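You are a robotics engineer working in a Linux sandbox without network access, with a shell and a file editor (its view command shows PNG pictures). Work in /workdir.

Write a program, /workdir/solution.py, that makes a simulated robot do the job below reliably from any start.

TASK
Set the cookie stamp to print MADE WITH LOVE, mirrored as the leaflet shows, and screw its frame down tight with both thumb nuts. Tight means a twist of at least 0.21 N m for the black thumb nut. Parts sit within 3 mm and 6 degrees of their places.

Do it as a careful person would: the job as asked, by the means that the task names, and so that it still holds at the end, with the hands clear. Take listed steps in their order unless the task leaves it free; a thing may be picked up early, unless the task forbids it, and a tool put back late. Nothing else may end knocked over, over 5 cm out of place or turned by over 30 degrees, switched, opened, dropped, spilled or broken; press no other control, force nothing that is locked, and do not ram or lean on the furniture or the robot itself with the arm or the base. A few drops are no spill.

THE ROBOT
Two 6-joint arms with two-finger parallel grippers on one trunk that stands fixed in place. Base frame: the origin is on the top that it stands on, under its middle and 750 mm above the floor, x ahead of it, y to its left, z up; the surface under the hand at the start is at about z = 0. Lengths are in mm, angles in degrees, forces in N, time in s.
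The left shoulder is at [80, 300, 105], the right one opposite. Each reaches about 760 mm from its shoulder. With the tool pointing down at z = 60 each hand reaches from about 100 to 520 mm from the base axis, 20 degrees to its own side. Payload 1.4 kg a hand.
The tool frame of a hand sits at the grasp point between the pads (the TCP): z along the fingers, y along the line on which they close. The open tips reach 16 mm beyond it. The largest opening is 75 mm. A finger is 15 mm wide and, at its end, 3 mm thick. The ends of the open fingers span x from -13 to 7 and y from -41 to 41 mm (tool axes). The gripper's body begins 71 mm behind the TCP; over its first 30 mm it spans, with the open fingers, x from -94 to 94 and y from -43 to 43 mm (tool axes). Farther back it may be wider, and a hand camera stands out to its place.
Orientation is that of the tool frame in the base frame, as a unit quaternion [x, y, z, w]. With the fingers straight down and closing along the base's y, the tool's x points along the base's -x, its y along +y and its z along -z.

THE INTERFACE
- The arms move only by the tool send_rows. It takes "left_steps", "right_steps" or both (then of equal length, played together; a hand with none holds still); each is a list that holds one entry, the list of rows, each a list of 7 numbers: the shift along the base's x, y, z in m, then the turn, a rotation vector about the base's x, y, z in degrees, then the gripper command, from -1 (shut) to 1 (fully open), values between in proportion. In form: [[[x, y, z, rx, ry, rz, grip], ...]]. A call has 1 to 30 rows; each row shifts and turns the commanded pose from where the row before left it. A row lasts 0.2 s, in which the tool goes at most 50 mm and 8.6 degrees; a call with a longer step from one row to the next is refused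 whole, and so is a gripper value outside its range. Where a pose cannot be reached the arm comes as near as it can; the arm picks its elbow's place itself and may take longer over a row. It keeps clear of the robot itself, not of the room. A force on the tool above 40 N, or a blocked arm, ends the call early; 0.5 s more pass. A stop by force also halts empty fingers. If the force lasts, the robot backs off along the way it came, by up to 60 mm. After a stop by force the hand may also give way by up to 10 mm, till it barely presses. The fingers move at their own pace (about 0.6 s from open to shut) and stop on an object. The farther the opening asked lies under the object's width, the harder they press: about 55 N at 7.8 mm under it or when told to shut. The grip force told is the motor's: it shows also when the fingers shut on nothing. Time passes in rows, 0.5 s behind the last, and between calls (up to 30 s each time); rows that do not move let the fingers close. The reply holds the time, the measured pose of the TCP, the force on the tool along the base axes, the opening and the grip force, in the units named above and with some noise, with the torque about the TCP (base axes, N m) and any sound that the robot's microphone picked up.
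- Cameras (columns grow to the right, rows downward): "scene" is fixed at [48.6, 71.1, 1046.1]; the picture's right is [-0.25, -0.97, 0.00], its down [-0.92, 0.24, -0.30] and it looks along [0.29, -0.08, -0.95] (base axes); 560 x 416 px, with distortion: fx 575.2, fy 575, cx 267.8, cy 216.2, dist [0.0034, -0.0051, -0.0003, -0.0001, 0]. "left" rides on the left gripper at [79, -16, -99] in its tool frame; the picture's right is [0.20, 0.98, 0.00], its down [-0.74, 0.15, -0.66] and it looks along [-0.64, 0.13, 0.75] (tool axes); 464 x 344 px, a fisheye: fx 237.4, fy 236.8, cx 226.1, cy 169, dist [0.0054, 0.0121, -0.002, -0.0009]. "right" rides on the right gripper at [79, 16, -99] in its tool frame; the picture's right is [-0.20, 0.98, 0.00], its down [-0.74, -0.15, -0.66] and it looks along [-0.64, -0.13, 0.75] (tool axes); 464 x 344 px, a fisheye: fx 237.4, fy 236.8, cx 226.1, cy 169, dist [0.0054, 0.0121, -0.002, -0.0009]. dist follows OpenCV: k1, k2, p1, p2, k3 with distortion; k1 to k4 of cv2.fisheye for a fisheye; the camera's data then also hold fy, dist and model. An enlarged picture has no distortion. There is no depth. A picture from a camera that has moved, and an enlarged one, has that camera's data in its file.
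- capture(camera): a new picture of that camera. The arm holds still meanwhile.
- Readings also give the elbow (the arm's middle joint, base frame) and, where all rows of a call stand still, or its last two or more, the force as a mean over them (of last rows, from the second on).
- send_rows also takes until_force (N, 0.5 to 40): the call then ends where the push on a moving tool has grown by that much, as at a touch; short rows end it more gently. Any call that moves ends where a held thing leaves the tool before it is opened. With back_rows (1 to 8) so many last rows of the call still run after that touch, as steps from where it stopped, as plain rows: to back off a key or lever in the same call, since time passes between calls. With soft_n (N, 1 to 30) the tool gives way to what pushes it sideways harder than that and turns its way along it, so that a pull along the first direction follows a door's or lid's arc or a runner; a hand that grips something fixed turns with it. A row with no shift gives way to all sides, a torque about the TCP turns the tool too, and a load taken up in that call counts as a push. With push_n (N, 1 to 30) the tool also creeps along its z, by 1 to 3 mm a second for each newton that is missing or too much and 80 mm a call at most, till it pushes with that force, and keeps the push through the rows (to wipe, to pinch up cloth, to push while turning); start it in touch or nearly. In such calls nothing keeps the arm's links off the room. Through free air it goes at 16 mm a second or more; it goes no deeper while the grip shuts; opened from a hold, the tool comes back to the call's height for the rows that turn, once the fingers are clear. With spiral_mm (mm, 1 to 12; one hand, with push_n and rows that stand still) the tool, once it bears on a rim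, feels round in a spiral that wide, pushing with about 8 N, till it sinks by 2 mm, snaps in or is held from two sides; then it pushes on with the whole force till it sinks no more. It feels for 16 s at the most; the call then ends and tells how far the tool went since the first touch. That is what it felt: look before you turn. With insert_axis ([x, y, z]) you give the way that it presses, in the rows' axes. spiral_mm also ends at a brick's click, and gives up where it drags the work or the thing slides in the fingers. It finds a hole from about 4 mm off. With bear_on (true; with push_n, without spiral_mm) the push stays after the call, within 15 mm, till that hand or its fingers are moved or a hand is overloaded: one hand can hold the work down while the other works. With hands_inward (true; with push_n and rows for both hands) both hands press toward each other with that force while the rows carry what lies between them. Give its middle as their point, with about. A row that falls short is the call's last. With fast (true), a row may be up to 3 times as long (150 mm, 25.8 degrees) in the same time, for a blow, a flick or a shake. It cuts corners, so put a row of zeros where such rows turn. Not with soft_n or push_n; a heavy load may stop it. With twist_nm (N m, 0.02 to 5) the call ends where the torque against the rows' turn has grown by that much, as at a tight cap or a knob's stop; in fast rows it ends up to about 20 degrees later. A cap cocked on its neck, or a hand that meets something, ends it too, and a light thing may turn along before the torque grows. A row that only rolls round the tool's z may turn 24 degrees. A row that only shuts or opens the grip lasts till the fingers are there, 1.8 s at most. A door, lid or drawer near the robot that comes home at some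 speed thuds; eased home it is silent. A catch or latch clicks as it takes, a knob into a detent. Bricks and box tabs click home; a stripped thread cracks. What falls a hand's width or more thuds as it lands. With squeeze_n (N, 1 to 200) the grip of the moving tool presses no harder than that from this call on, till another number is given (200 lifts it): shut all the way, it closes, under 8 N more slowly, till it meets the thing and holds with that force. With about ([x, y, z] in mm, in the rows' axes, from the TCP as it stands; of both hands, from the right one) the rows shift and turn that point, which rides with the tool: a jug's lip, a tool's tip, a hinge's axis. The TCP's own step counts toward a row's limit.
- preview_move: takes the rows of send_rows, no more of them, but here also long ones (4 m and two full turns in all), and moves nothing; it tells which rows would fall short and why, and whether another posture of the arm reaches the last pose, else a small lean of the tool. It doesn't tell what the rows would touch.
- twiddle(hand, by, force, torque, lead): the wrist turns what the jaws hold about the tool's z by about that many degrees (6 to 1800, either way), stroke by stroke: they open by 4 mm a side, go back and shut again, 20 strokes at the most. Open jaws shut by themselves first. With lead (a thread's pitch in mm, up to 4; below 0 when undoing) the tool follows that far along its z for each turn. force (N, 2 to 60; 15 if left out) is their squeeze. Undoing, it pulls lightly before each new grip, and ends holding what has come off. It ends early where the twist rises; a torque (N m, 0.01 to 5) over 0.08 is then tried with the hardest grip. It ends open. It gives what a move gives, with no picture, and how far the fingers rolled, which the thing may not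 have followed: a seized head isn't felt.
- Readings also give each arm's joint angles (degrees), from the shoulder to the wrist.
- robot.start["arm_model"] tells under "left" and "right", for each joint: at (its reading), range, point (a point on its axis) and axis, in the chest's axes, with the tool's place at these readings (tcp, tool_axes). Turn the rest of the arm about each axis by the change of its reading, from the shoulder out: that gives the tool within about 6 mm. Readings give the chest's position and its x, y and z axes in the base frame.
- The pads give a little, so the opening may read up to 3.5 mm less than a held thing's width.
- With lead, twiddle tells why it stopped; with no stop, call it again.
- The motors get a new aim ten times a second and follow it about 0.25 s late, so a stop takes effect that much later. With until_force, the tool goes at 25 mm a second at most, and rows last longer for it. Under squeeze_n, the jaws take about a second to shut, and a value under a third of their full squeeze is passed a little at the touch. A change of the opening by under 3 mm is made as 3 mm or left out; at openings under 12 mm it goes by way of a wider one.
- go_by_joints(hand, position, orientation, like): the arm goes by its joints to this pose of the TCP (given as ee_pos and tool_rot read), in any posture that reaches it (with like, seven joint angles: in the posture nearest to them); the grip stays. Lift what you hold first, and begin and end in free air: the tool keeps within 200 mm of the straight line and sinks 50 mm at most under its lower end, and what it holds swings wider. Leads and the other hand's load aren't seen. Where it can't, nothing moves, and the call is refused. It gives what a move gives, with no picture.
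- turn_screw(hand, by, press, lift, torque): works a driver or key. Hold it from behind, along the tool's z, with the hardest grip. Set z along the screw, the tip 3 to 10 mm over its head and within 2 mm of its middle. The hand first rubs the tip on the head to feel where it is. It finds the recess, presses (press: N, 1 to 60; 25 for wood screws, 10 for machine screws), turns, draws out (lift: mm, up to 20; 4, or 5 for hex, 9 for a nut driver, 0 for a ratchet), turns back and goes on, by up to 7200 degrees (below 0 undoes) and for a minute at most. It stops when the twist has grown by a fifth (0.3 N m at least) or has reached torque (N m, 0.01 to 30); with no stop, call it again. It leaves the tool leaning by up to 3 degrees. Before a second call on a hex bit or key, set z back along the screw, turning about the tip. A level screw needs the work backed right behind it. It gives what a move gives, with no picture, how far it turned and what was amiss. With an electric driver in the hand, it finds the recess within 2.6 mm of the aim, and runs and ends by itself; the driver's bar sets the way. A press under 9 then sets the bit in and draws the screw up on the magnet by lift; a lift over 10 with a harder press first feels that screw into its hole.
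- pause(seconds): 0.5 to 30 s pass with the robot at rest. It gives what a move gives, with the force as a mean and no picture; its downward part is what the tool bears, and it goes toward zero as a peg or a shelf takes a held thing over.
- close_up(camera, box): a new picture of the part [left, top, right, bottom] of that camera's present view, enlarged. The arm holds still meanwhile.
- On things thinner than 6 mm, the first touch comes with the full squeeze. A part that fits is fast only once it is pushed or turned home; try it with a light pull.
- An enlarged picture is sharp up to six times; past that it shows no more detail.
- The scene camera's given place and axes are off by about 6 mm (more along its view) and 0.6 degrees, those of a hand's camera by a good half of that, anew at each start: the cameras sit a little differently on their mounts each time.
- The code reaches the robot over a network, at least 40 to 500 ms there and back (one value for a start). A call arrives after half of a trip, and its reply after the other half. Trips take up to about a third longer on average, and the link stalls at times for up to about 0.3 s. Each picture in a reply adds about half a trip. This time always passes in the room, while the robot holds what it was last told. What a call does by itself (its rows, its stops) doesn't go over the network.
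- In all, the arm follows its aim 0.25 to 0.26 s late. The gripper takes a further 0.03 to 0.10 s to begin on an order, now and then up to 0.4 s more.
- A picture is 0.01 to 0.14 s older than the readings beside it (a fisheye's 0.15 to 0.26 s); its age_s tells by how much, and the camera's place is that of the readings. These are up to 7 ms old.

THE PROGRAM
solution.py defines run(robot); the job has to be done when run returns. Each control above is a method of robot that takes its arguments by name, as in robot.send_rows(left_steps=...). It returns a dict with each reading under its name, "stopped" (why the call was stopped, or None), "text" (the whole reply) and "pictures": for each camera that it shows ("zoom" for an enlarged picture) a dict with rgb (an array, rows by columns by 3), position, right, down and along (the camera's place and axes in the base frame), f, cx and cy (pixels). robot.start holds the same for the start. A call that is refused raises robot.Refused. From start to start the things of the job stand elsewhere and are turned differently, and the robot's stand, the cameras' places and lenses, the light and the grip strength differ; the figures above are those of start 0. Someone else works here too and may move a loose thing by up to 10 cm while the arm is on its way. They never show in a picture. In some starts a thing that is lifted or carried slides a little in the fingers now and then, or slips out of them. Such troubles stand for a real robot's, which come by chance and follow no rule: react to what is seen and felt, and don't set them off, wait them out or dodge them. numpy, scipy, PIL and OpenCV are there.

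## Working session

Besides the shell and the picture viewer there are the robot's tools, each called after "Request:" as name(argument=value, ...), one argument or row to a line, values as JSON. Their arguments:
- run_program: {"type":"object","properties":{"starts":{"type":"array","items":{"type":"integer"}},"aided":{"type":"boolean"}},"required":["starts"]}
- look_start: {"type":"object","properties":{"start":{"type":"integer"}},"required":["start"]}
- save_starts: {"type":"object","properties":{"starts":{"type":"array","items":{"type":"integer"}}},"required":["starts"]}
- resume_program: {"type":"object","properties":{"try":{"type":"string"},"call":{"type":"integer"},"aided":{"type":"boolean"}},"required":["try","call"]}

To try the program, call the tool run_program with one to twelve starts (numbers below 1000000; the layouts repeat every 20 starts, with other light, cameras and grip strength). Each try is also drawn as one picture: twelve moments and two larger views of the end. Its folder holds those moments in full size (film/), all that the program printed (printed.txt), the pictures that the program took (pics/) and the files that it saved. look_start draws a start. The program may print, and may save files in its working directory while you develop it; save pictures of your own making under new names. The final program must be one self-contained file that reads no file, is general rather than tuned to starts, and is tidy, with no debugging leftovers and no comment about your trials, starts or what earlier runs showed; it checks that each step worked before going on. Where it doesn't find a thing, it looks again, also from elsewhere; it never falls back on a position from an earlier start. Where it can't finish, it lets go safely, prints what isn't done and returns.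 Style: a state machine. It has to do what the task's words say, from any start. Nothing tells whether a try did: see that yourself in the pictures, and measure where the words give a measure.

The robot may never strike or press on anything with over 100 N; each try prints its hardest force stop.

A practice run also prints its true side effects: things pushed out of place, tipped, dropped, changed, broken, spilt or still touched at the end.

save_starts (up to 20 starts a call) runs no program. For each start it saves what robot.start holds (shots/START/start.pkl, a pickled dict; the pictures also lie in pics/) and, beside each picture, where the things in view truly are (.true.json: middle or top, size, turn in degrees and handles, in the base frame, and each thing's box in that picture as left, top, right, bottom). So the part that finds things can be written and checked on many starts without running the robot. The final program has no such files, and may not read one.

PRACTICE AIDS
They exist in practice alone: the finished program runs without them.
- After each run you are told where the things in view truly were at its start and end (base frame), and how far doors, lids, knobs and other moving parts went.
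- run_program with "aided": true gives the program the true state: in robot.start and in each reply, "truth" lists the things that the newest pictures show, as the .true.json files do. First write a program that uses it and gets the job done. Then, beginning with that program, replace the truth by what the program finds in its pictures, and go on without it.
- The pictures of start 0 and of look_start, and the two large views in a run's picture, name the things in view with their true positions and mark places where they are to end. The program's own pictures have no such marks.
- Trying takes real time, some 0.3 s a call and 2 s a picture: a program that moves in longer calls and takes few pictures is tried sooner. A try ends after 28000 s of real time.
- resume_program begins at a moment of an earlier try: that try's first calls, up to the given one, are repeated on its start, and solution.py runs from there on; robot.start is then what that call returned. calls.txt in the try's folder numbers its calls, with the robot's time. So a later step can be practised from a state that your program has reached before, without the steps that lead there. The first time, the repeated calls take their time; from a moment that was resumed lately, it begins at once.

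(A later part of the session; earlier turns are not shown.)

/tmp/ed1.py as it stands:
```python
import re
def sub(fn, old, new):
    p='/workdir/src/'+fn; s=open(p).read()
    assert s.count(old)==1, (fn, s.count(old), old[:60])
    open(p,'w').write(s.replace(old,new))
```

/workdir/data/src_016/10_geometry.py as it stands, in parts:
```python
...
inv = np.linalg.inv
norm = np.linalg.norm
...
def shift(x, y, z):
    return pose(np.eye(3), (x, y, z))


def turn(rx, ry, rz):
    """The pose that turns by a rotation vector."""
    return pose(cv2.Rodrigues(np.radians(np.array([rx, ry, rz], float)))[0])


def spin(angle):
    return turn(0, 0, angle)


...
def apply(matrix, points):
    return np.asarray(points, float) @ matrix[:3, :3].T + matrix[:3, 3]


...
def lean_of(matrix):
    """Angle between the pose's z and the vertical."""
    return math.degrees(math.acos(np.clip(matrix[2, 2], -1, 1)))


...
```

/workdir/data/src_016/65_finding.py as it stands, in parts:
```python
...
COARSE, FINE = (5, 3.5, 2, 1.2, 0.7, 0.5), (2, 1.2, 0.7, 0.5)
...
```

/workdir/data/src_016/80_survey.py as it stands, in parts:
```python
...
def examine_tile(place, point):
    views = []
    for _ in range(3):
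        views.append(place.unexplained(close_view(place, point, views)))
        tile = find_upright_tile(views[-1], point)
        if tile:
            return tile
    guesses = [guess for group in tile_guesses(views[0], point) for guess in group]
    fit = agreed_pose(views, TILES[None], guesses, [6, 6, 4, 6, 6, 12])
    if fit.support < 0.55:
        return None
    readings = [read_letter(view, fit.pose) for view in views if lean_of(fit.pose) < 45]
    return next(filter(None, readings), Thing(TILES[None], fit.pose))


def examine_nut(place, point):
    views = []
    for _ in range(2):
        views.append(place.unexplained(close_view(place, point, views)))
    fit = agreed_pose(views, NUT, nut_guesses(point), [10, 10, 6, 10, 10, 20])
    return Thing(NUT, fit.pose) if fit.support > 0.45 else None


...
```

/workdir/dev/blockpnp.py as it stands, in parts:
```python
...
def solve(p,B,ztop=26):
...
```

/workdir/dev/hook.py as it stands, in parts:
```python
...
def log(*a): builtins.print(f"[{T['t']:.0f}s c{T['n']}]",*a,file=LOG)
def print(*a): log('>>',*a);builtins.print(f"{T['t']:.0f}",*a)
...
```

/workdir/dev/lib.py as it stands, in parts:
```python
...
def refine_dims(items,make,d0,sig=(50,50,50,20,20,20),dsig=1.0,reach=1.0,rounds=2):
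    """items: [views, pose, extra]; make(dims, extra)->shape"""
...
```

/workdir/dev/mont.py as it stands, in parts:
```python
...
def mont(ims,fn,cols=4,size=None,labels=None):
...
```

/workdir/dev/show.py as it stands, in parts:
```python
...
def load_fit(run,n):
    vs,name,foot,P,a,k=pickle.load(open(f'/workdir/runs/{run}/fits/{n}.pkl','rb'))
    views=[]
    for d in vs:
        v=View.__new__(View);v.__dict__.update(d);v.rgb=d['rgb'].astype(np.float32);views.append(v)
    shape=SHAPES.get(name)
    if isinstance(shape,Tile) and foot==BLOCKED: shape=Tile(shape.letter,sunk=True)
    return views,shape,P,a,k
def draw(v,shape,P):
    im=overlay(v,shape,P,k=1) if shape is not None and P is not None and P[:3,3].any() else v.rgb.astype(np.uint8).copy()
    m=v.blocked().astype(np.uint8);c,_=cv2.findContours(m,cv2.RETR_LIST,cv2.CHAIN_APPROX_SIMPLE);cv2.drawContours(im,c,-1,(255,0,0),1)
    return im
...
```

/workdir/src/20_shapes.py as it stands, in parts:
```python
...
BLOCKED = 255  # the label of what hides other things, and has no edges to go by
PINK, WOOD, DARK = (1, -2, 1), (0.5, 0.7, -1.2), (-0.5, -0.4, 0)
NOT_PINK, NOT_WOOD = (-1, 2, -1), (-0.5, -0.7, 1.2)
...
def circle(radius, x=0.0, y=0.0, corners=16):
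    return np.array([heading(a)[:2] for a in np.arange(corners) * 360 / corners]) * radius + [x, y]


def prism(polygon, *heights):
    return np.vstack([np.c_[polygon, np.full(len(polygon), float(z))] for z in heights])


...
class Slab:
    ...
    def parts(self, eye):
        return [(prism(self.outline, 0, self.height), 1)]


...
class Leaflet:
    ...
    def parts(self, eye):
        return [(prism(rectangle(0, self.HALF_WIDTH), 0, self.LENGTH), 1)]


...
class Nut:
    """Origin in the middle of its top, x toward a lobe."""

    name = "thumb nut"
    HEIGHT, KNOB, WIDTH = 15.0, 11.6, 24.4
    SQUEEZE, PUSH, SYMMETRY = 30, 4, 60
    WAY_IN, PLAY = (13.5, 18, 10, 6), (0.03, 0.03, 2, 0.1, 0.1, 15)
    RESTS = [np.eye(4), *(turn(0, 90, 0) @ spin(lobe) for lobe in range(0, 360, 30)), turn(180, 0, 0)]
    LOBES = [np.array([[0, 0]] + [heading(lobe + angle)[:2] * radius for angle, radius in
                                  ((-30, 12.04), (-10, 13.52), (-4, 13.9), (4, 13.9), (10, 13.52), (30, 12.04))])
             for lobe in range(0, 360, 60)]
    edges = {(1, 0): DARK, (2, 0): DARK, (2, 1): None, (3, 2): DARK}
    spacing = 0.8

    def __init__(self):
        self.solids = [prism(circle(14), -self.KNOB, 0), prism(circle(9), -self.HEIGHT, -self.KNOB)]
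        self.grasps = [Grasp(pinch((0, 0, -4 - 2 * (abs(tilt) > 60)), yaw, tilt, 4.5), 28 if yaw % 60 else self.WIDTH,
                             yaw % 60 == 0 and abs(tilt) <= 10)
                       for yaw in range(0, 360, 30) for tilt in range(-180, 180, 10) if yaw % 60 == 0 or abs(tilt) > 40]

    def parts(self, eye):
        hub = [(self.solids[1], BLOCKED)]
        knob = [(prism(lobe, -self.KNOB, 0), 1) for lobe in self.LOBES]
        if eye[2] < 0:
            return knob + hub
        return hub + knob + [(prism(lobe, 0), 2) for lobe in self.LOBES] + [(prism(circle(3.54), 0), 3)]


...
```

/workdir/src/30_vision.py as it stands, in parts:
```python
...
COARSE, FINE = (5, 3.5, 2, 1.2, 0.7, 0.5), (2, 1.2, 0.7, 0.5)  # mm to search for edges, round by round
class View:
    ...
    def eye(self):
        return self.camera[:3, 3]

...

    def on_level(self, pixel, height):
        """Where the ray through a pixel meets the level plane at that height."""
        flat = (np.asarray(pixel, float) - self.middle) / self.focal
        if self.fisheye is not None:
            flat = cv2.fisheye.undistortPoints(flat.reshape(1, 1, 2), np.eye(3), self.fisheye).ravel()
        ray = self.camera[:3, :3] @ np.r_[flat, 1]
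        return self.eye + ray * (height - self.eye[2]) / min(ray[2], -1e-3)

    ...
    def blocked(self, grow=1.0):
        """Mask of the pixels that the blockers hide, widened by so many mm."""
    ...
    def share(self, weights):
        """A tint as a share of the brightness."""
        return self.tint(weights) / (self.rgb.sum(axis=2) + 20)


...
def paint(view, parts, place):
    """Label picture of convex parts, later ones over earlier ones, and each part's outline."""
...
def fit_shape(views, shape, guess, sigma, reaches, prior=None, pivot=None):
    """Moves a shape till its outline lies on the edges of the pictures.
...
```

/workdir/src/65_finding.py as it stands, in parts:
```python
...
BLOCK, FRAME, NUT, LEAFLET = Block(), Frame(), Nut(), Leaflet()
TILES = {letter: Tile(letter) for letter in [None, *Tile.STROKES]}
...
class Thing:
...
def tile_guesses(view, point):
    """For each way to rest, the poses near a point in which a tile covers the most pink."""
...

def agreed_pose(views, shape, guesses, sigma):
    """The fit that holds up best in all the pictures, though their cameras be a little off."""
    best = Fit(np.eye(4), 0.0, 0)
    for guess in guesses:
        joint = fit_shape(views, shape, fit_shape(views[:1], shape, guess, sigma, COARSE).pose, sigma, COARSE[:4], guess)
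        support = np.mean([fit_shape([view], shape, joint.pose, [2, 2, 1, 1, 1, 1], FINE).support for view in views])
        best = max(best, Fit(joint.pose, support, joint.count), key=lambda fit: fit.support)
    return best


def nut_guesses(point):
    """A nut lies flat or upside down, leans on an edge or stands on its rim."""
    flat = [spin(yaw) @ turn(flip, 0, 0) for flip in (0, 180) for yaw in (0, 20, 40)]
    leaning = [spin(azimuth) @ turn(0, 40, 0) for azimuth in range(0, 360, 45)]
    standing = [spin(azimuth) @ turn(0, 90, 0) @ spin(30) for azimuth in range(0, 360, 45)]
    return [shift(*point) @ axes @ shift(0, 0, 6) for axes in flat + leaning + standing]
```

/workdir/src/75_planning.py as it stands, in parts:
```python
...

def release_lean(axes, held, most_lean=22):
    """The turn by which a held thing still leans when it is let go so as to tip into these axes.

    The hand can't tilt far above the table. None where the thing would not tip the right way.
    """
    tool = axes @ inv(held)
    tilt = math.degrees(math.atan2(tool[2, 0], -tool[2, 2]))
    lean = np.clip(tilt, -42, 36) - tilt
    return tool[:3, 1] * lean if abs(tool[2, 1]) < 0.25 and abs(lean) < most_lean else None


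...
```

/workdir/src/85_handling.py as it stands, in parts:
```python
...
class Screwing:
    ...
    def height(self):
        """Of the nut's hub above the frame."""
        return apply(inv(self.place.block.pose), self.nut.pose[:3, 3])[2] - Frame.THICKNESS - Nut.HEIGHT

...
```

View /workdir/view/a.png

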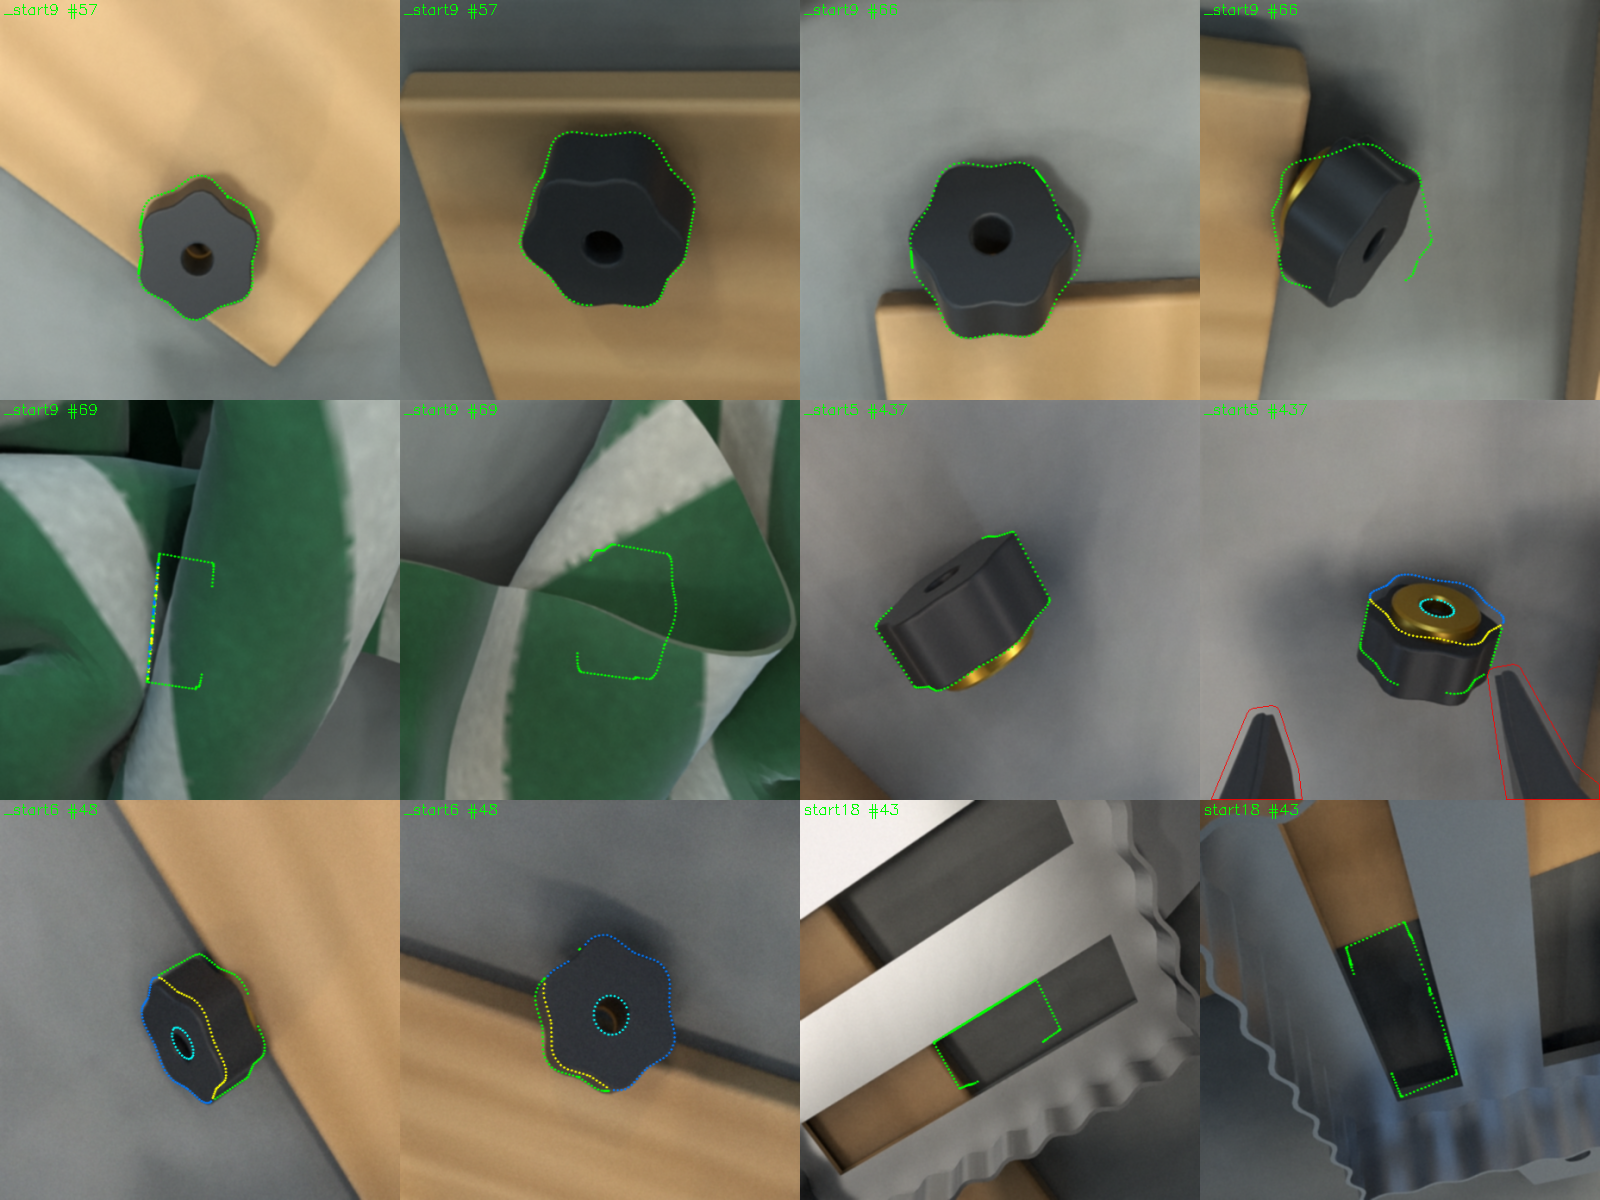

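```bash
cd /workdir; cat data/plan.txt | cut -c1-160; cat > /tmp/e.py <<'EOF'
exec(open('/tmp/ed1.py').read())
sub('20_shapes.py','''    edges = {(1, 0): DARK, (2, 0): DARK, (2, 1): None, (3, 2): DARK}
''','''    edges = {(1, 0): DARK, (2, 0): DARK, (2, 1): None, (3, 2): DARK, (3, 4): DARK, (4, 2): WOOD, (1, 4): NOT_WOOD, (4, 0): None}
''')
sub('20_shapes.py','''        hub = [(self.solids[1], BLOCKED)]
        knob = [(prism(lobe, -self.KNOB, 0), 1) for lobe in self.LOBES]
        if eye[2] < 0:
            return knob + hub
        return hub + knob + [(prism(lobe, 0), 2) for lobe in self.LOBES] + [(prism(circle(3.54), 0), 3)]
''','''        hub = [(self.solids[1], 4)]
        knob = [(prism(lobe, -self.KNOB, 0), 1) for lobe in self.LOBES]
        if eye[2] > 0:
            return hub + knob + [(prism(lobe, 0), 2) for lobe in self.LOBES] + [(prism(self.BORE, 0), 3)]
        if eye[2] < -self.HEIGHT:
            return knob + [(prism(lobe, -self.KNOB), 2) for lobe in self.LOBES] + hub + [(prism(self.BORE, -self.HEIGHT), 3)]
        return hub + knob
''')
sub('20_shapes.py','''    HEIGHT, KNOB, WIDTH = 15.0, 11.6, 24.4
''','''    HEIGHT, KNOB, WIDTH, BORE = 15.0, 11.6, 24.4, circle(3.54)
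''')
sub('30_vision.py','''    def on_level(self, pixel, height):
        """Where the ray through a pixel meets the level plane at that height."""
        flat = (np.asarray(pixel, float) - self.middle) / self.focal
        if self.fisheye is not None:
            flat = cv2.fisheye.undistortPoints(flat.reshape(1, 1, 2), np.eye(3), self.fisheye).ravel()
        ray = self.camera[:3, :3] @ np.r_[flat, 1]
        return''','''    def ray(self, pixel):
        flat = (np.asarray(pixel, float) - self.middle) / self.focal
        if self.fisheye is not None:
            flat = cv2.fisheye.undistortPoints(flat.reshape(1, 1, 2), np.eye(3), self.fisheye).ravel()
        return self.camera[:3, :3] @ np.r_[flat, 1] / norm(np.r_[flat, 1])

    def on_level(self, pixel, height):
        """Where the ray through a pixel meets the level plane at that height."""
        ray = self.ray(pixel)
        return''')
s=open('/workdir/src/65_finding.py').read()
a=s.index('def nut_guesses(')
s=s[:a]+'''def dark_middle(view, point):
    """The pixel in the middle of the darkest patch of a nut's size near a point."""
    scale, clear = view.scale(point), ~view.blocked(2.0)
    brightness = np.log(view.rgb.max(axis=2) + 10)
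    darkest, around = np.percentile(brightness[clear], (3, 40))
    darkness = np.clip((around - brightness) / max(around - darkest, 0.2) - 0.3, -0.1, 0.4) * clear
    disc = cv2.getStructuringElement(cv2.MORPH_ELLIPSE, (2 * round(13 * scale) + 1,) * 2).astype(np.float32)
    cover = cv2.filter2D(darkness.astype(np.float32), -1, disc, borderType=cv2.BORDER_CONSTANT)
    return cv2.minMaxLoc(cover)[3]


def crossing(views, pixels, near):
    """The point nearest to the rays through these pixels."""
    across = [np.eye(3) - np.outer(view.ray(pixel), view.ray(pixel)) for view, pixel in zip(views, pixels)]
    pull = np.eye(3) / 500
    return np.linalg.solve(sum(across) + pull, sum(part @ view.eye for part, view in zip(across, views)) + pull @ near)


def find_nut(views, point):
    """A nut lies flat or upside down, leans on an edge or stands on its rim."""
    middle = crossing(views, [dark_middle(view, point) for view in views], point)
    axes = [np.eye(4), turn(180, 0, 0)] + [spin(yaw) @ turn(0, lean, 0) for lean in (40, 90) for yaw in range(0, 360, 40)]
    sigma = [5, 5, 5, 12, 12, 12]
    rough = [fit_shape(views, NUT, shift(*middle) @ each @ shift(0, 0, Nut.KNOB / 2), sigma, (4, 3, 2, 1.5)) for each in axes]
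    likely = sorted(rough, key=lambda fit: -fit.support)[:4]
    return agreed_pose(views, NUT, [fit.pose @ spin(yaw) for fit in likely for yaw in (0, 20, -20)], sigma)
'''
s=s.replace('''        joint = fit_shape(views, shape, fit_shape(views[:1], shape, guess, sigma, COARSE).pose, sigma, COARSE[:4], guess)
''','''        joint = fit_shape(views, shape, guess, sigma, COARSE[1:5])
''')
open('/workdir/src/65_finding.py','w').write(s)
sub('80_survey.py','''    guesses = [guess for group in tile_guesses(views[0], point) for guess in group]
    fit = agreed_pose(views, TILES[None], guesses, [6, 6, 4, 6, 6, 12])
''','''    sigma = [6, 6, 4, 6, 6, 12]
    guesses = [fit_shape(views[:1], TILES[None], guess, sigma, COARSE).pose
               for group in tile_guesses(views[0], point) for guess in group]
    fit = agreed_pose(views, TILES[None], guesses, sigma)
''')
sub('80_survey.py','''    fit = agreed_pose(views, NUT, nut_guesses(point), [10, 10, 6, 10, 10, 20])
    return Thing(NUT, fit.pose) if fit.support > 0.45 else None
''','''    fit = find_nut(views, point)
    return Thing(NUT, fit.pose) if fit.support > 0.65 else None
''')
EOF
python /tmp/e.py
cat > dev/t_nut.py <<'EOF'
import sys; sys.path.insert(0,'/workdir/dev')
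from show import *
ims=[];L=[]
for s in sys.argv[2:]:
    run,ns=s.split(':')
    for n in ns.split(','):
        views,shape,P,a,k=load_fit(run,n);pt=apply(a[0][0],[0,0,-6]);t=time.time()
        f=find_nut(views,pt);mid=crossing(views,[dark_middle(v,pt) for v in views],pt)
        print(run[4:],n,'%.2f lean %.0f'%(f.support,lean_of(f.pose)),apply(f.pose,[0,0,-5.8]).round(0),'mid off',(mid-apply(f.pose,[0,0,-5.8])).round(0),'%.1fs'%(time.time()-t),flush=True)
        for v in views: ims.append(draw(v,shape,f.pose));L.append(f'{run[-7:]} #{n} {f.support:.2f}')
mont(ims,sys.argv[1],cols=6,size=300,labels=L)
EOF
python dev/t_nut.py a.png 016_start9:57,66,69,263,364,267 016_start5:437,441,456 016_start6:48 016_start18:43 016_start1:443
```

```text
0 L16 L21 R15 L27 R13 L18 llllLOOP!! L19 L15 lR14 L20 L21 F:R10 N:R6 (l0,180) N:R6 (r0,180) 4.7
1 L9 L16 L19 L28 L9 L12 L15 L19 L9 L12 L10 L10 F:R10 N:R6 (r0,180) N:R6 (r0,180) 3.3
2 L13 L14 L12 L10 L10 L18 L13 L11 L10 R16 L14 L12 F:R10 N:R6 (l0,180) N:R6 (l0,180) 3.8
3 lR10 L10 L11 L9 L12 L11 L10 L14 L9 L15 L10 L14 F:R10 N:R6 (r0,180) N:R6 (r0,180) 4.0
4 L23 lR15 lR14 L40 R14 R35 L27 R41 L15 R15 L22 L26 F:R10 N:R6 (r0,180) N:R6 (r0,180) 3.4
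5 lL10 lrL10 L11 L14 L10 lL10 L11 L14 lL10 L9 L10 L14 F:R10 N:R6 (l0,180) N:R6 (r0,180) 5.0
6 lR20 llllLOOP!! L25 lR15 L18 L25 L27 L28 L15 L16 L21 L22 F:R14 N:R16 (l-10,180) N:rR9 (r0,180) 4.5
7 lR10 R15 lR15 lR15 L10 L10 L11 L13 L9 L19 L9 L9 F:R10 N:R6 (r0,180) N:R6 (r0,180) 3.8
8 L13 lrL12 L10 L15 L9 L14 L11 llllLOOP!! L13 L20 L12 L10 F:R5 N:R13 (l-10,180) N:R6 (l0,180) 5.4
9 L10 L9 L9 L10 L9 L9 L10 L15 L10 L10 L9 L10 F:R10 N:rL9 (r0,180) N:R6 (r0,180) 4.2
start9 57 0.97 lean 3 [ 284. -397.   19.] mid off [ 1.  0. -1.] 0.9s
start9 66 0.81 lean 46 [ 283. -189.   13.] mid off [-0. -0. -6.] 0.9s
start9 69 0.26 lean 66 [ 269. -611.   10.] mid off [ 0. -1. -6.] 0.9s
start9 263 0.75 lean 90 [156.  26.  13.] mid off [-2.  1. -7.] 0.9s
start9 364 0.80 lean 47 [ 283. -189.   12.] mid off [-1.  0. -5.] 1.0s
start9 267 0.58 lean 2 [217.  19.  -1.] mid off [ 4. -0. -2.] 1.0s
start5 437 0.78 lean 90 [198. -20.  14.] mid off [-1.  0. -1.] 1.0s
start5 441 0.94 lean 5 [166.  19.  13.] mid off [-2.  1. -7.] 1.0s
start5 456 0.78 lean 90 [198. -64.  13.] mid off [-0. -0. -2.] 1.0s
start6 48 0.87 lean 51 [ 293. -317.   13.] mid off [-0. -0. -5.] 0.9s
start18 43 0.18 lean 59 [ 500. -421.   18.] mid off [-2. -1. -3.] 0.9s
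start1 443 0.94 lean 2 [189. -20.  11.] mid off [ 1. -0. -1.] 0.9s
```

View /workdir/view/a.png

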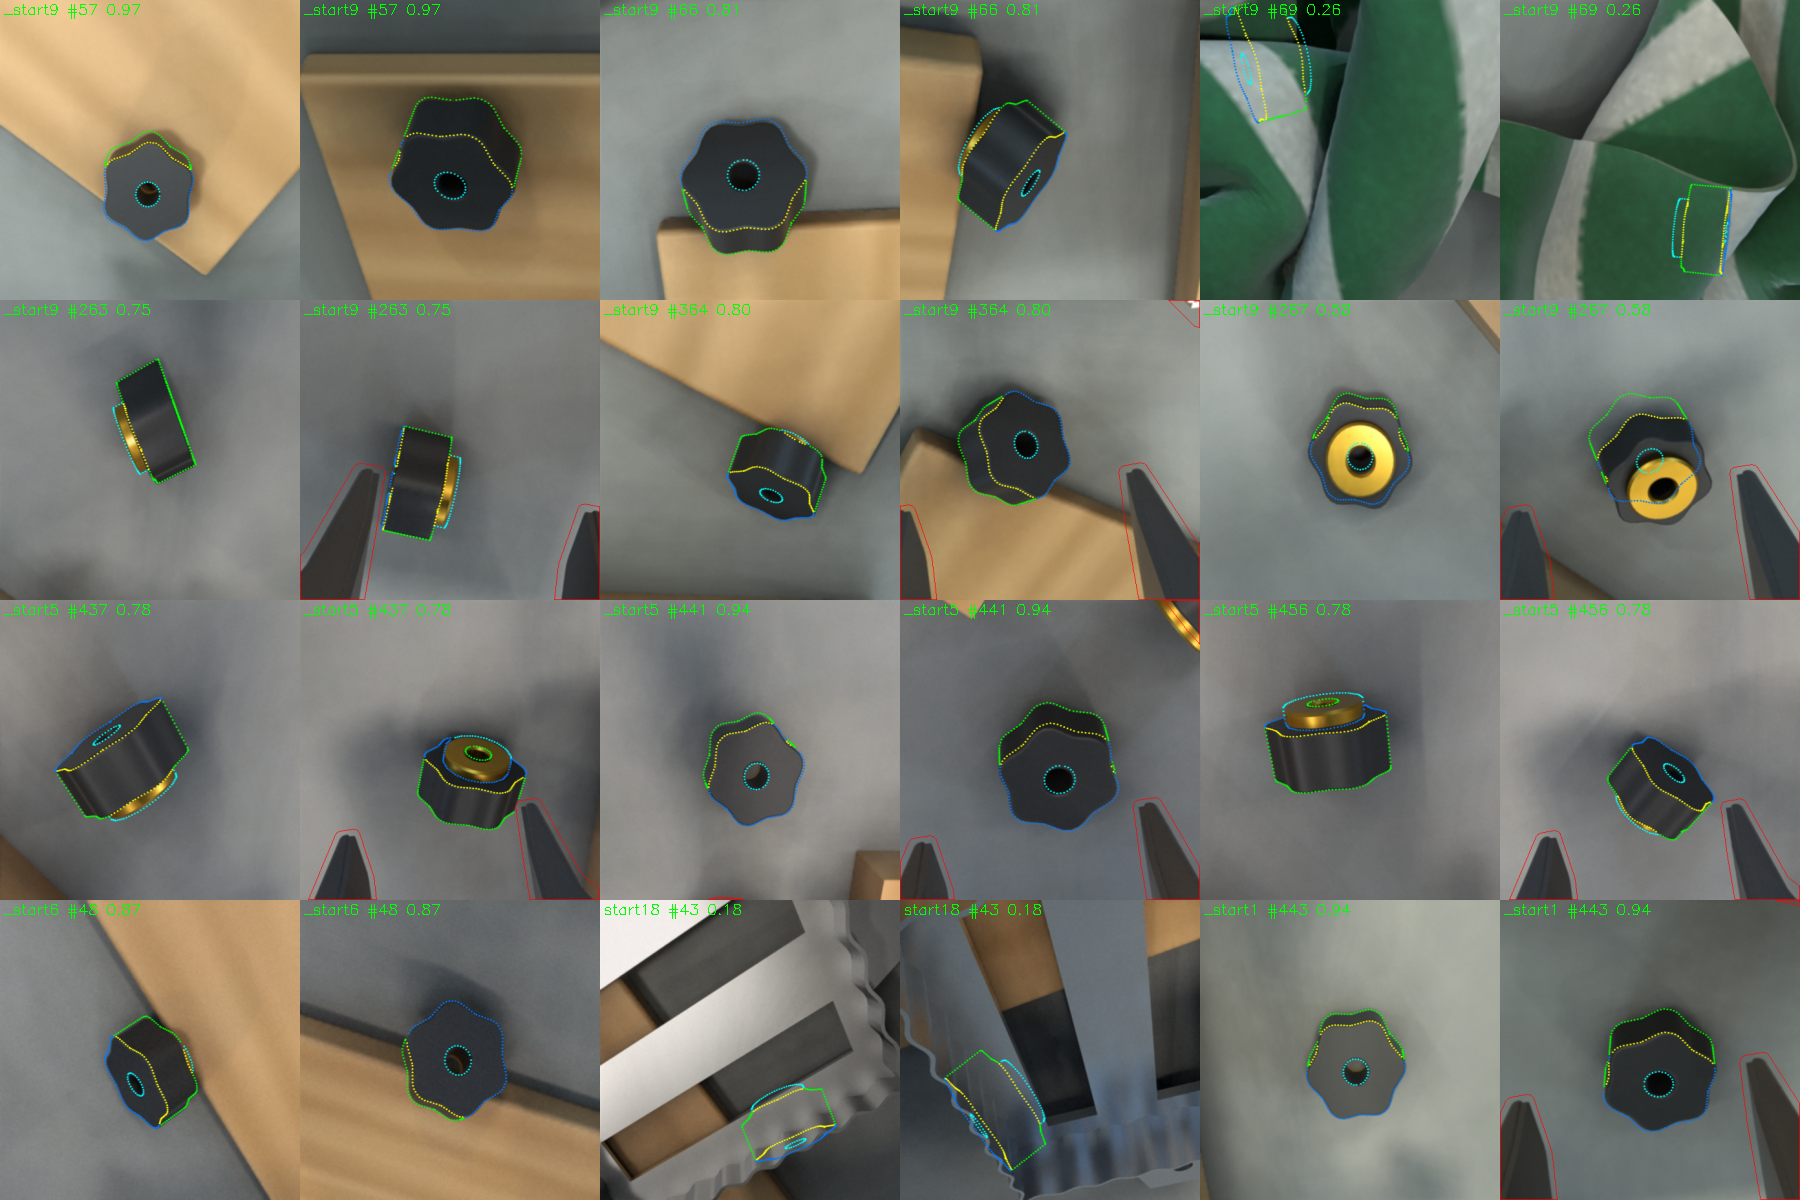

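```bash
cd /workdir; pkill -f t_plan; cat > /tmp/e.py <<'EOF'
exec(open('/tmp/ed1.py').read())
s=open('/workdir/src/65_finding.py').read()
a=s.index('def find_nut(')
s=s[:a]+'''def find_nut(views, point):
    """A nut lies flat or upside down, leans on an edge or stands on its rim."""
    pixels = [dark_middle(view, point) for view in views]
    axes = [np.eye(4), turn(180, 0, 0)] + [spin(yaw) @ turn(0, lean, 0) for lean in (40, 90) for yaw in range(0, 360, 40)]
    sigma, fits = [5, 5, 5, 12, 12, 12], []
    for middle in (crossing(views, pixels, point), views[0].on_level(pixels[0], 10), views[0].on_level(pixels[0], 19)):
        rough = [fit_shape(views, NUT, shift(*middle) @ each @ shift(0, 0, Nut.KNOB / 2), sigma, (4, 3, 2, 1.5)) for each in axes]
        likely = sorted(rough, key=lambda fit: -fit.support)[:4]
        fits.append(agreed_pose(views, NUT, [fit.pose @ spin(yaw) for fit in likely for yaw in (0, 20, -20)], sigma))
        if fits[-1].support > 0.8:
            break
    return max(fits, key=lambda fit: fit.support)
'''
open('/workdir/src/65_finding.py','w').write(s)
s=open('/workdir/src/75_planning.py').read().replace('most_lean=22','most_lean=25');open('/workdir/src/75_planning.py','w').write(s)
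EOF
python /tmp/e.py; (timeout 900 python dev/t_plan.py > data/plan.txt 2>&1 &) ; cat > dev/a_hub.py <<'EOF'
import sys; sys.path.insert(0,'/workdir/dev')
from show import *
items=[]
for run,ns in [('016_start9',(66,263,267,270,273)),('016_start5',(437,456,453)),('016_start1',(524,527,533,536))]:
    for n in ns:
        views,shape,P,a,k=load_fit(run,n);f=find_nut(views,apply(a[0][0],[0,0,-6]));print(n,'%.2f %.0f'%(f.support,lean_of(f.pose)),end='; ')
        if f.support>.65:
            for v in views: items.append([[v],fit_shape([v],NUT,f.pose,[2,2,1,1,1,1],FINE).pose,None])
class N2(Nut):
    def __init__(s,d):
        s.KNOB,s.HEIGHT=d[0],d[1];s.solids=[None,prism(circle(d[2]),-d[1],-d[0])];s.BORE=circle(d[3]);s.LOBES=[l*d[4]/14 for l in Nut.LOBES]
refine_dims(items,lambda d,e:N2(d),[11.6,15,9,3.54,14],sig=(.5,.5,.5,3,3,3),rounds=3)
EOF
python dev/a_hub.py
```

```text
66 0.81 46; 263 0.75 90; 267 0.58 2; 270 0.68 171; 273 0.89 2; 437 0.78 90; 456 0.78 90; 453 0.87 4; 524 0.69 94; 527 0.77 90; 533 0.92 1; 536 0.67 90; 0 [11.74 14.83  8.97  3.57 13.98] mad 0.076
1 [11.78 14.77  8.96  3.58 13.98] mad 0.069
2 [11.8  14.74  8.97  3.58 13.97] mad 0.069
```

```bash
cd /workdir; sed -i 's/HEIGHT, KNOB, WIDTH, BORE = 15.0, 11.6, 24.4, circle(3.54)/HEIGHT, KNOB, WIDTH, BORE = 14.8, 11.8, 24.4, circle(3.56)/' src/20_shapes.py; python dev/t_nut.py a.png 016_start9:267,270,273 016_start5:453 016_start1:524,533,536,701,704
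```

```text
start9 267 0.86 lean 179 [218.  18.   8.] mid off [  2.   1. -11.] 1.9s
start9 270 0.60 lean 6 [191.  20.  -0.] mid off [ 2. -2. -4.] 2.9s
start9 273 0.88 lean 2 [190.  20.   7.] mid off [ 1.  2. -9.] 1.0s
start5 453 0.88 lean 4 [149.   8.  12.] mid off [-0. -0. -3.] 1.0s
start1 524 0.80 lean 93 [162. -26.  13.] mid off [ 0. -1. -3.] 3.0s
start1 533 0.92 lean 1 [213.  24.  11.] mid off [-2.  1. -4.] 1.0s
start1 536 0.81 lean 90 [213.  15.  14.] mid off [ 0. -0. -4.] 1.0s
start1 701 0.85 lean 90 [189. -23.  15.] mid off [ 1. -1. -2.] 1.0s
start1 704 0.95 lean 3 [189. -18.  11.] mid off [-1. -1. -2.] 1.0s
```

View /workdir/view/a.png

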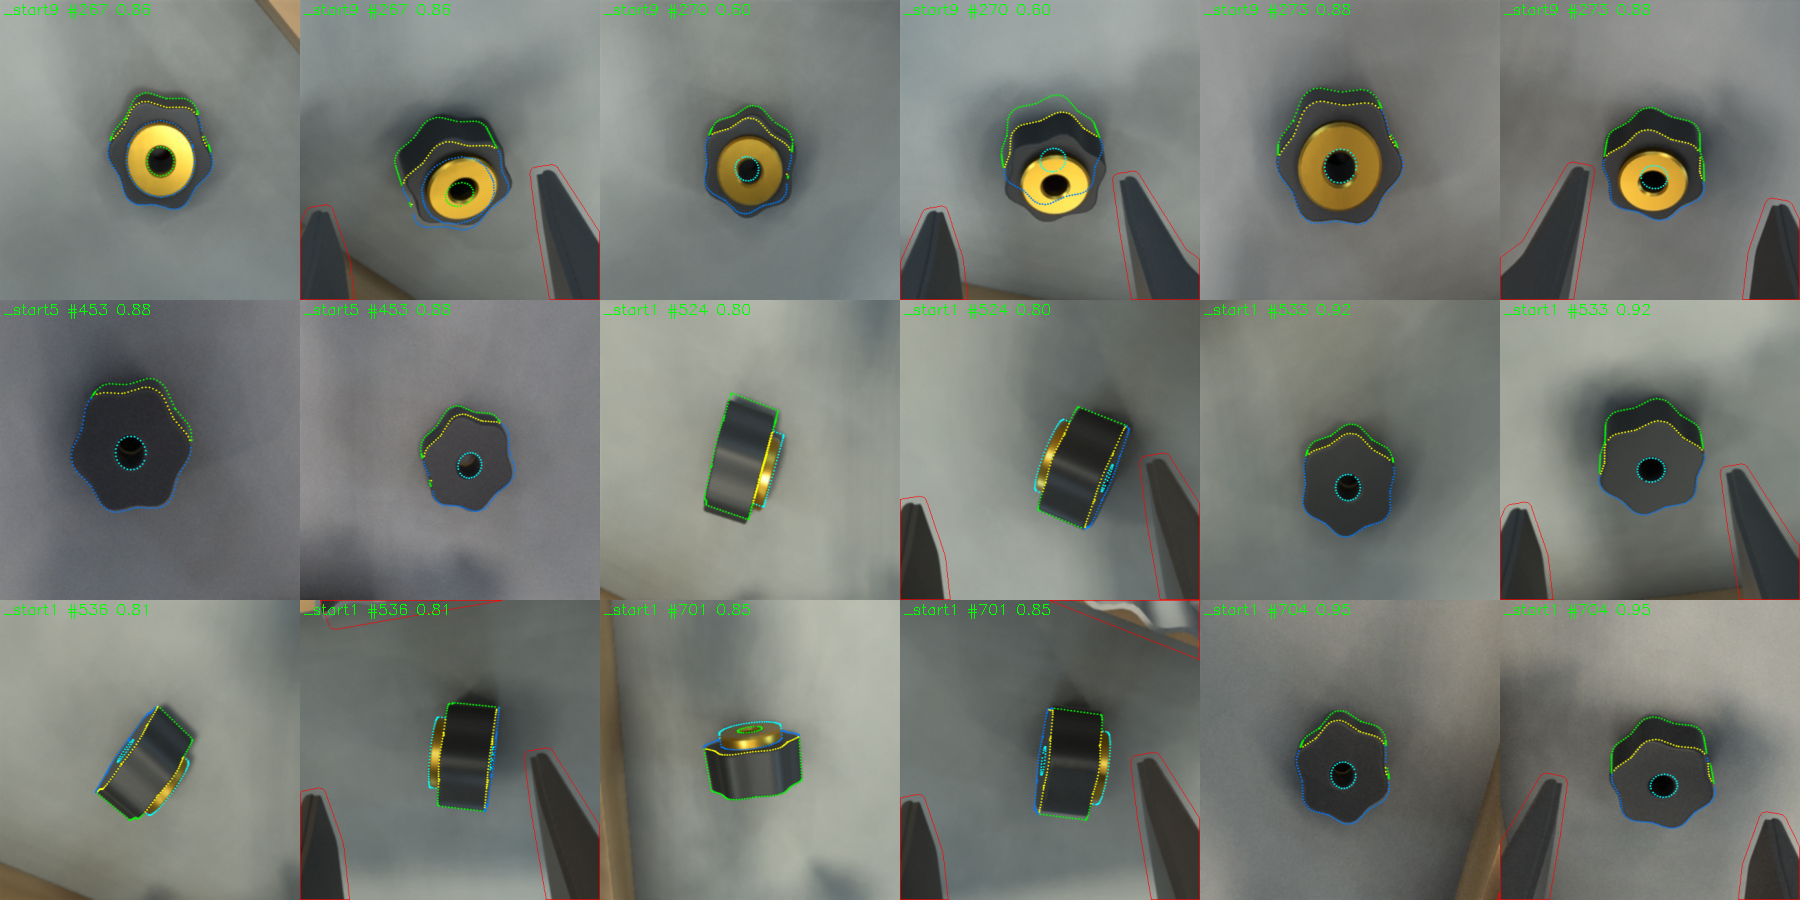

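```bash
cd /workdir; cat > /tmp/ed1.py <<'EOF'
import re
def sub(fn, old, new):
    p='/workdir/src/'+fn; s=open(p).read()
    assert s.count(old)==1, (fn, s.count(old), old[:60])
    open(p,'w').write(s.replace(old,new))
def between(fn, a, b, new):
    p='/workdir/src/'+fn; s=open(p).read()
    i=s.index(a); j=s.index(b,i) if b else len(s)
    open(p,'w').write(s[:i]+new+s[j:])
EOF
cat > /tmp/e.py <<'EOF'
exec(open('/tmp/ed1.py').read())
between('65_finding.py','def agreed_pose(','def dark_middle(','''def agreed_fit(views, shape, guess, sigma):
    """The fit to several pictures, and how it holds up in each of them though their cameras be a little off."""
    joint = fit_shape(views, shape, guess, sigma, COARSE[1:5])
    joint.support = np.mean([fit_shape([view], shape, joint.pose, [2, 2, 1, 1, 1, 1], FINE).support for view in views])
    return joint


def find_toppled_tile(views, point):
    sigma = [6, 6, 4, 6, 6, 12]
    rough = [fit_shape(views[:1], TILES[None], guess, sigma, COARSE) for group in tile_guesses(views[0], point) for guess in group]
    return max((agreed_fit(views, TILES[None], fit.pose, sigma) for fit in rough), key=lambda fit: fit.support)


''')
sub('65_finding.py','''    """The pixel in the middle of the darkest patch of a nut's size near a point."""''','''    """The pixel in the middle of the patch of a nut's size that holds the most black and brass."""''')
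sub('65_finding.py','''    darkness = np.clip((around - brightness) / max(around - darkest, 0.2) - 0.3, -0.1, 0.4) * clear
''','''    darkness = np.clip((around - brightness) / max(around - darkest, 0.2) - 0.3 + (view.share(WOOD) > 0.3), -0.1, 0.4) * clear
''')
between('65_finding.py','def find_nut(',None,'''def less_brass(views, fit):
    """The fit of a nut, with less support for whatever is yellow where its black knob should be."""
    for view in views:
        labels = paint(view, NUT.parts(apply(inv(fit.pose), view.eye)), fit.pose)[0]
        knob = np.isin(labels, (1, 2)) & ~view.blocked()
        fit.support -= np.sum(view.share(WOOD)[knob] > 0.24) / (knob.sum() + 1) / len(views)
    return fit


def find_nut(views, point):
    """A nut lies flat or upside down, leans on an edge or stands on its rim."""
    pixels = [dark_middle(view, point) for view in views]
    axes = [np.eye(4), turn(180, 0, 0)] + [spin(yaw) @ turn(0, lean, 0) for lean in (40, 90) for yaw in range(0, 360, 40)]
    sigma, fits = [5, 5, 5, 12, 12, 12], []
    for middle in (crossing(views, pixels, point), views[0].on_level(pixels[0], 10), views[0].on_level(pixels[0], 19)):
        guesses = [shift(*middle) @ each @ shift(0, 0, Nut.KNOB / 2) for each in axes]
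        rough = [less_brass(views, fit_shape(views, NUT, guess, sigma, (4, 3, 2, 1.5))) for guess in guesses]
        fits += [less_brass(views, agreed_fit(views, NUT, fit.pose @ spin(yaw), sigma))
                 for fit in sorted(rough, key=lambda fit: -fit.support)[:4] for yaw in (0, 20, -20)]
        if any(fit.support > 0.8 for fit in fits):
            break
    return max(fits, key=lambda fit: fit.support)
''')
between('80_survey.py','''    sigma = [6, 6, 4, 6, 6, 12]
''','''    if fit.support < 0.55:''','''    fit = find_toppled_tile(views, point)
''')
EOF
python /tmp/e.py; cat data/plan.txt | cut -c1-140 | grep -c . ; grep '!!' data/plan.txt | cut -c1-150
python dev/t_nut.py a.png 016_start9:57,66,69,263,364,267,270,273,276,279,252,258,259,260 016_start5:47,48,437,441,444,448,452,453,456,459,463,465,468,471,477,478 016_start6:48,527,49,55 016_start18:43,46,47 016_start1:48,49,56,58,443,524,533 016_start3:43,44 | cut -c1-90
```

```text
20
start9 57 0.94 lean 2 [ 284. -397.   19.] mid off [ 1.  0. -1.] 1.2s
start9 66 0.84 lean 46 [ 283. -189.   13.] mid off [-0. -0. -6.] 1.2s
start9 69 0.41 lean 83 [ 254. -610.   14.] mid off [ 15.  -2. -10.] 3.3s
start9 263 0.85 lean 90 [156.  26.  12.] mid off [-0.  0. -3.] 1.3s
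start9 364 0.80 lean 47 [ 283. -189.   12.] mid off [-1.  0. -5.] 3.6s
start9 267 0.83 lean 179 [218.  18.   7.] mid off [ 2.  1. -9.] 1.4s
start9 270 0.68 lean 170 [192.  20.   8.] mid off [ 0. -1. -7.] 3.8s
start9 273 0.83 lean 178 [190.  20.   7.] mid off [-0. -1. -3.] 1.3s
start9 276 0.85 lean 179 [191.  19.   7.] mid off [-2.  0. -6.] 1.3s
start9 279 0.76 lean 173 [191.  21.   8.] mid off [ 0. -1. -7.] 3.8s
start9 252 0.95 lean 1 [191.  18.  10.] mid off [-0.  1. -3.] 1.4s
start9 258 0.33 lean 65 [421. 120.  15.] mid off [  2.   1. -11.] 3.9s
start9 259 0.00 lean 40 [ 394. -338.   20.] mid off [-16.   9.  38.] 3.7s
start9 260 0.39 lean 89 [ 275. -594.  -16.] mid off [0. 2. 2.] 3.5s
start5 47 0.95 lean 2 [ 285. -289.   20.] mid off [-0. -0. -5.] 1.2s
start5 48 0.87 lean 1 [ 398. -224.   18.] mid off [-1. -0.  0.] 1.2s
start5 437 0.85 lean 91 [198. -20.  14.] mid off [-1.  0. -1.] 1.3s
start5 441 0.94 lean 5 [166.  19.  12.] mid off [-2.  1. -7.] 1.4s
start5 444 0.85 lean 179 [190. -59.   8.] mid off [-1.  1. -6.] 1.3s
start5 448 0.92 lean 4 [149.   9.  11.] mid off [ 0. -1. -3.] 1.3s
start5 452 0.23 lean 41 [247.  75.   7.] mid off [-13. -11.  20.] 3.5s
start5 453 0.88 lean 4 [149.   8.  12.] mid off [-0. -0. -3.] 1.2s
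start5 456 0.81 lean 90 [198. -64.  13.] mid off [-0. -0. -2.] 1.2s
start5 459 0.95 lean 2 [161. -35.  12.] mid off [-0.  0. -3.] 1.2s
start5 463 0.31 lean 81 [320. 163.  17.] mid off [-5. 29. 12.] 3.6s
start5 465 0.89 lean 1 [161. -36.  10.] mid off [ 0.  0. -4.] 1.3s
start5 468 0.89 lean 1 [188.  61.  10.] mid off [ 0.  1. -5.] 1.3s
start5 471 0.95 lean 1 [188.   3.  11.] mid off [ 0. -0. -3.] 1.3s
start5 477 0.81 lean 7 [189.   2.  10.] mid off [ 3.  2. -0.] 1.2s
start5 478 0.86 lean 2 [188.   2.  11.] mid off [ 0.  1. -5.] 1.3s
start6 48 0.83 lean 51 [ 293. -317.   13.] mid off [-0. -1. -5.] 1.2s
start6 527 0.94 lean 1 [ 329. -229.   18.] mid off [ 1. -1. -2.] 1.2s
start6 49 0.34 lean 58 [ 439. -180.   16.] mid off [-16.   1.  12.] 3.4s
start6 55 0.36 lean 71 [ 395. -604.   22.] mid off [-18. -16. -60.] 3.6s
start18 43 0.25 lean 112 [ 495. -438.   12.] mid off [ 3. 16.  3.] 3.5s
start18 46 0.19 lean 43 [ 337. -564.   12.] mid off [ 3. -9. 20.] 3.4s
start18 47 0.91 lean 2 [ 306. -280.   18.] mid off [ 0. -1. -1.] 1.2s
start1 48 0.94 lean 1 [ 286. -302.   18.] mid off [-0.  0. -3.] 1.2s
start1 49 0.53 lean 108 [312. -97.   3.] mid off [ 2. -7. 23.] 3.2s
start1 56 0.36 lean 64 [411.  71.  16.] mid off [ -6.  16. -10.] 3.8s
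start1 58 0.94 lean 1 [ 275. -481.   19.] mid off [ -0.  -3. -16.] 1.3s
start1 443 0.94 lean 1 [189. -20.  11.] mid off [ 1. -0. -1.] 1.4s
start1 524 0.80 lean 93 [162. -26.  13.] mid off [ 0. -1. -3.] 4.0s
start1 533 0.92 lean 1 [213.  24.  11.] mid off [-2.  1. -4.] 1.4s
start3 43 0.91 lean 5 [ 311. -426.   18.] mid off [ 1.  0. -2.] 1.3s
start3 44 0.92 lean 1 [ 279. -265.   17.] mid off [ 0.  0. -0.] 1.3s
```

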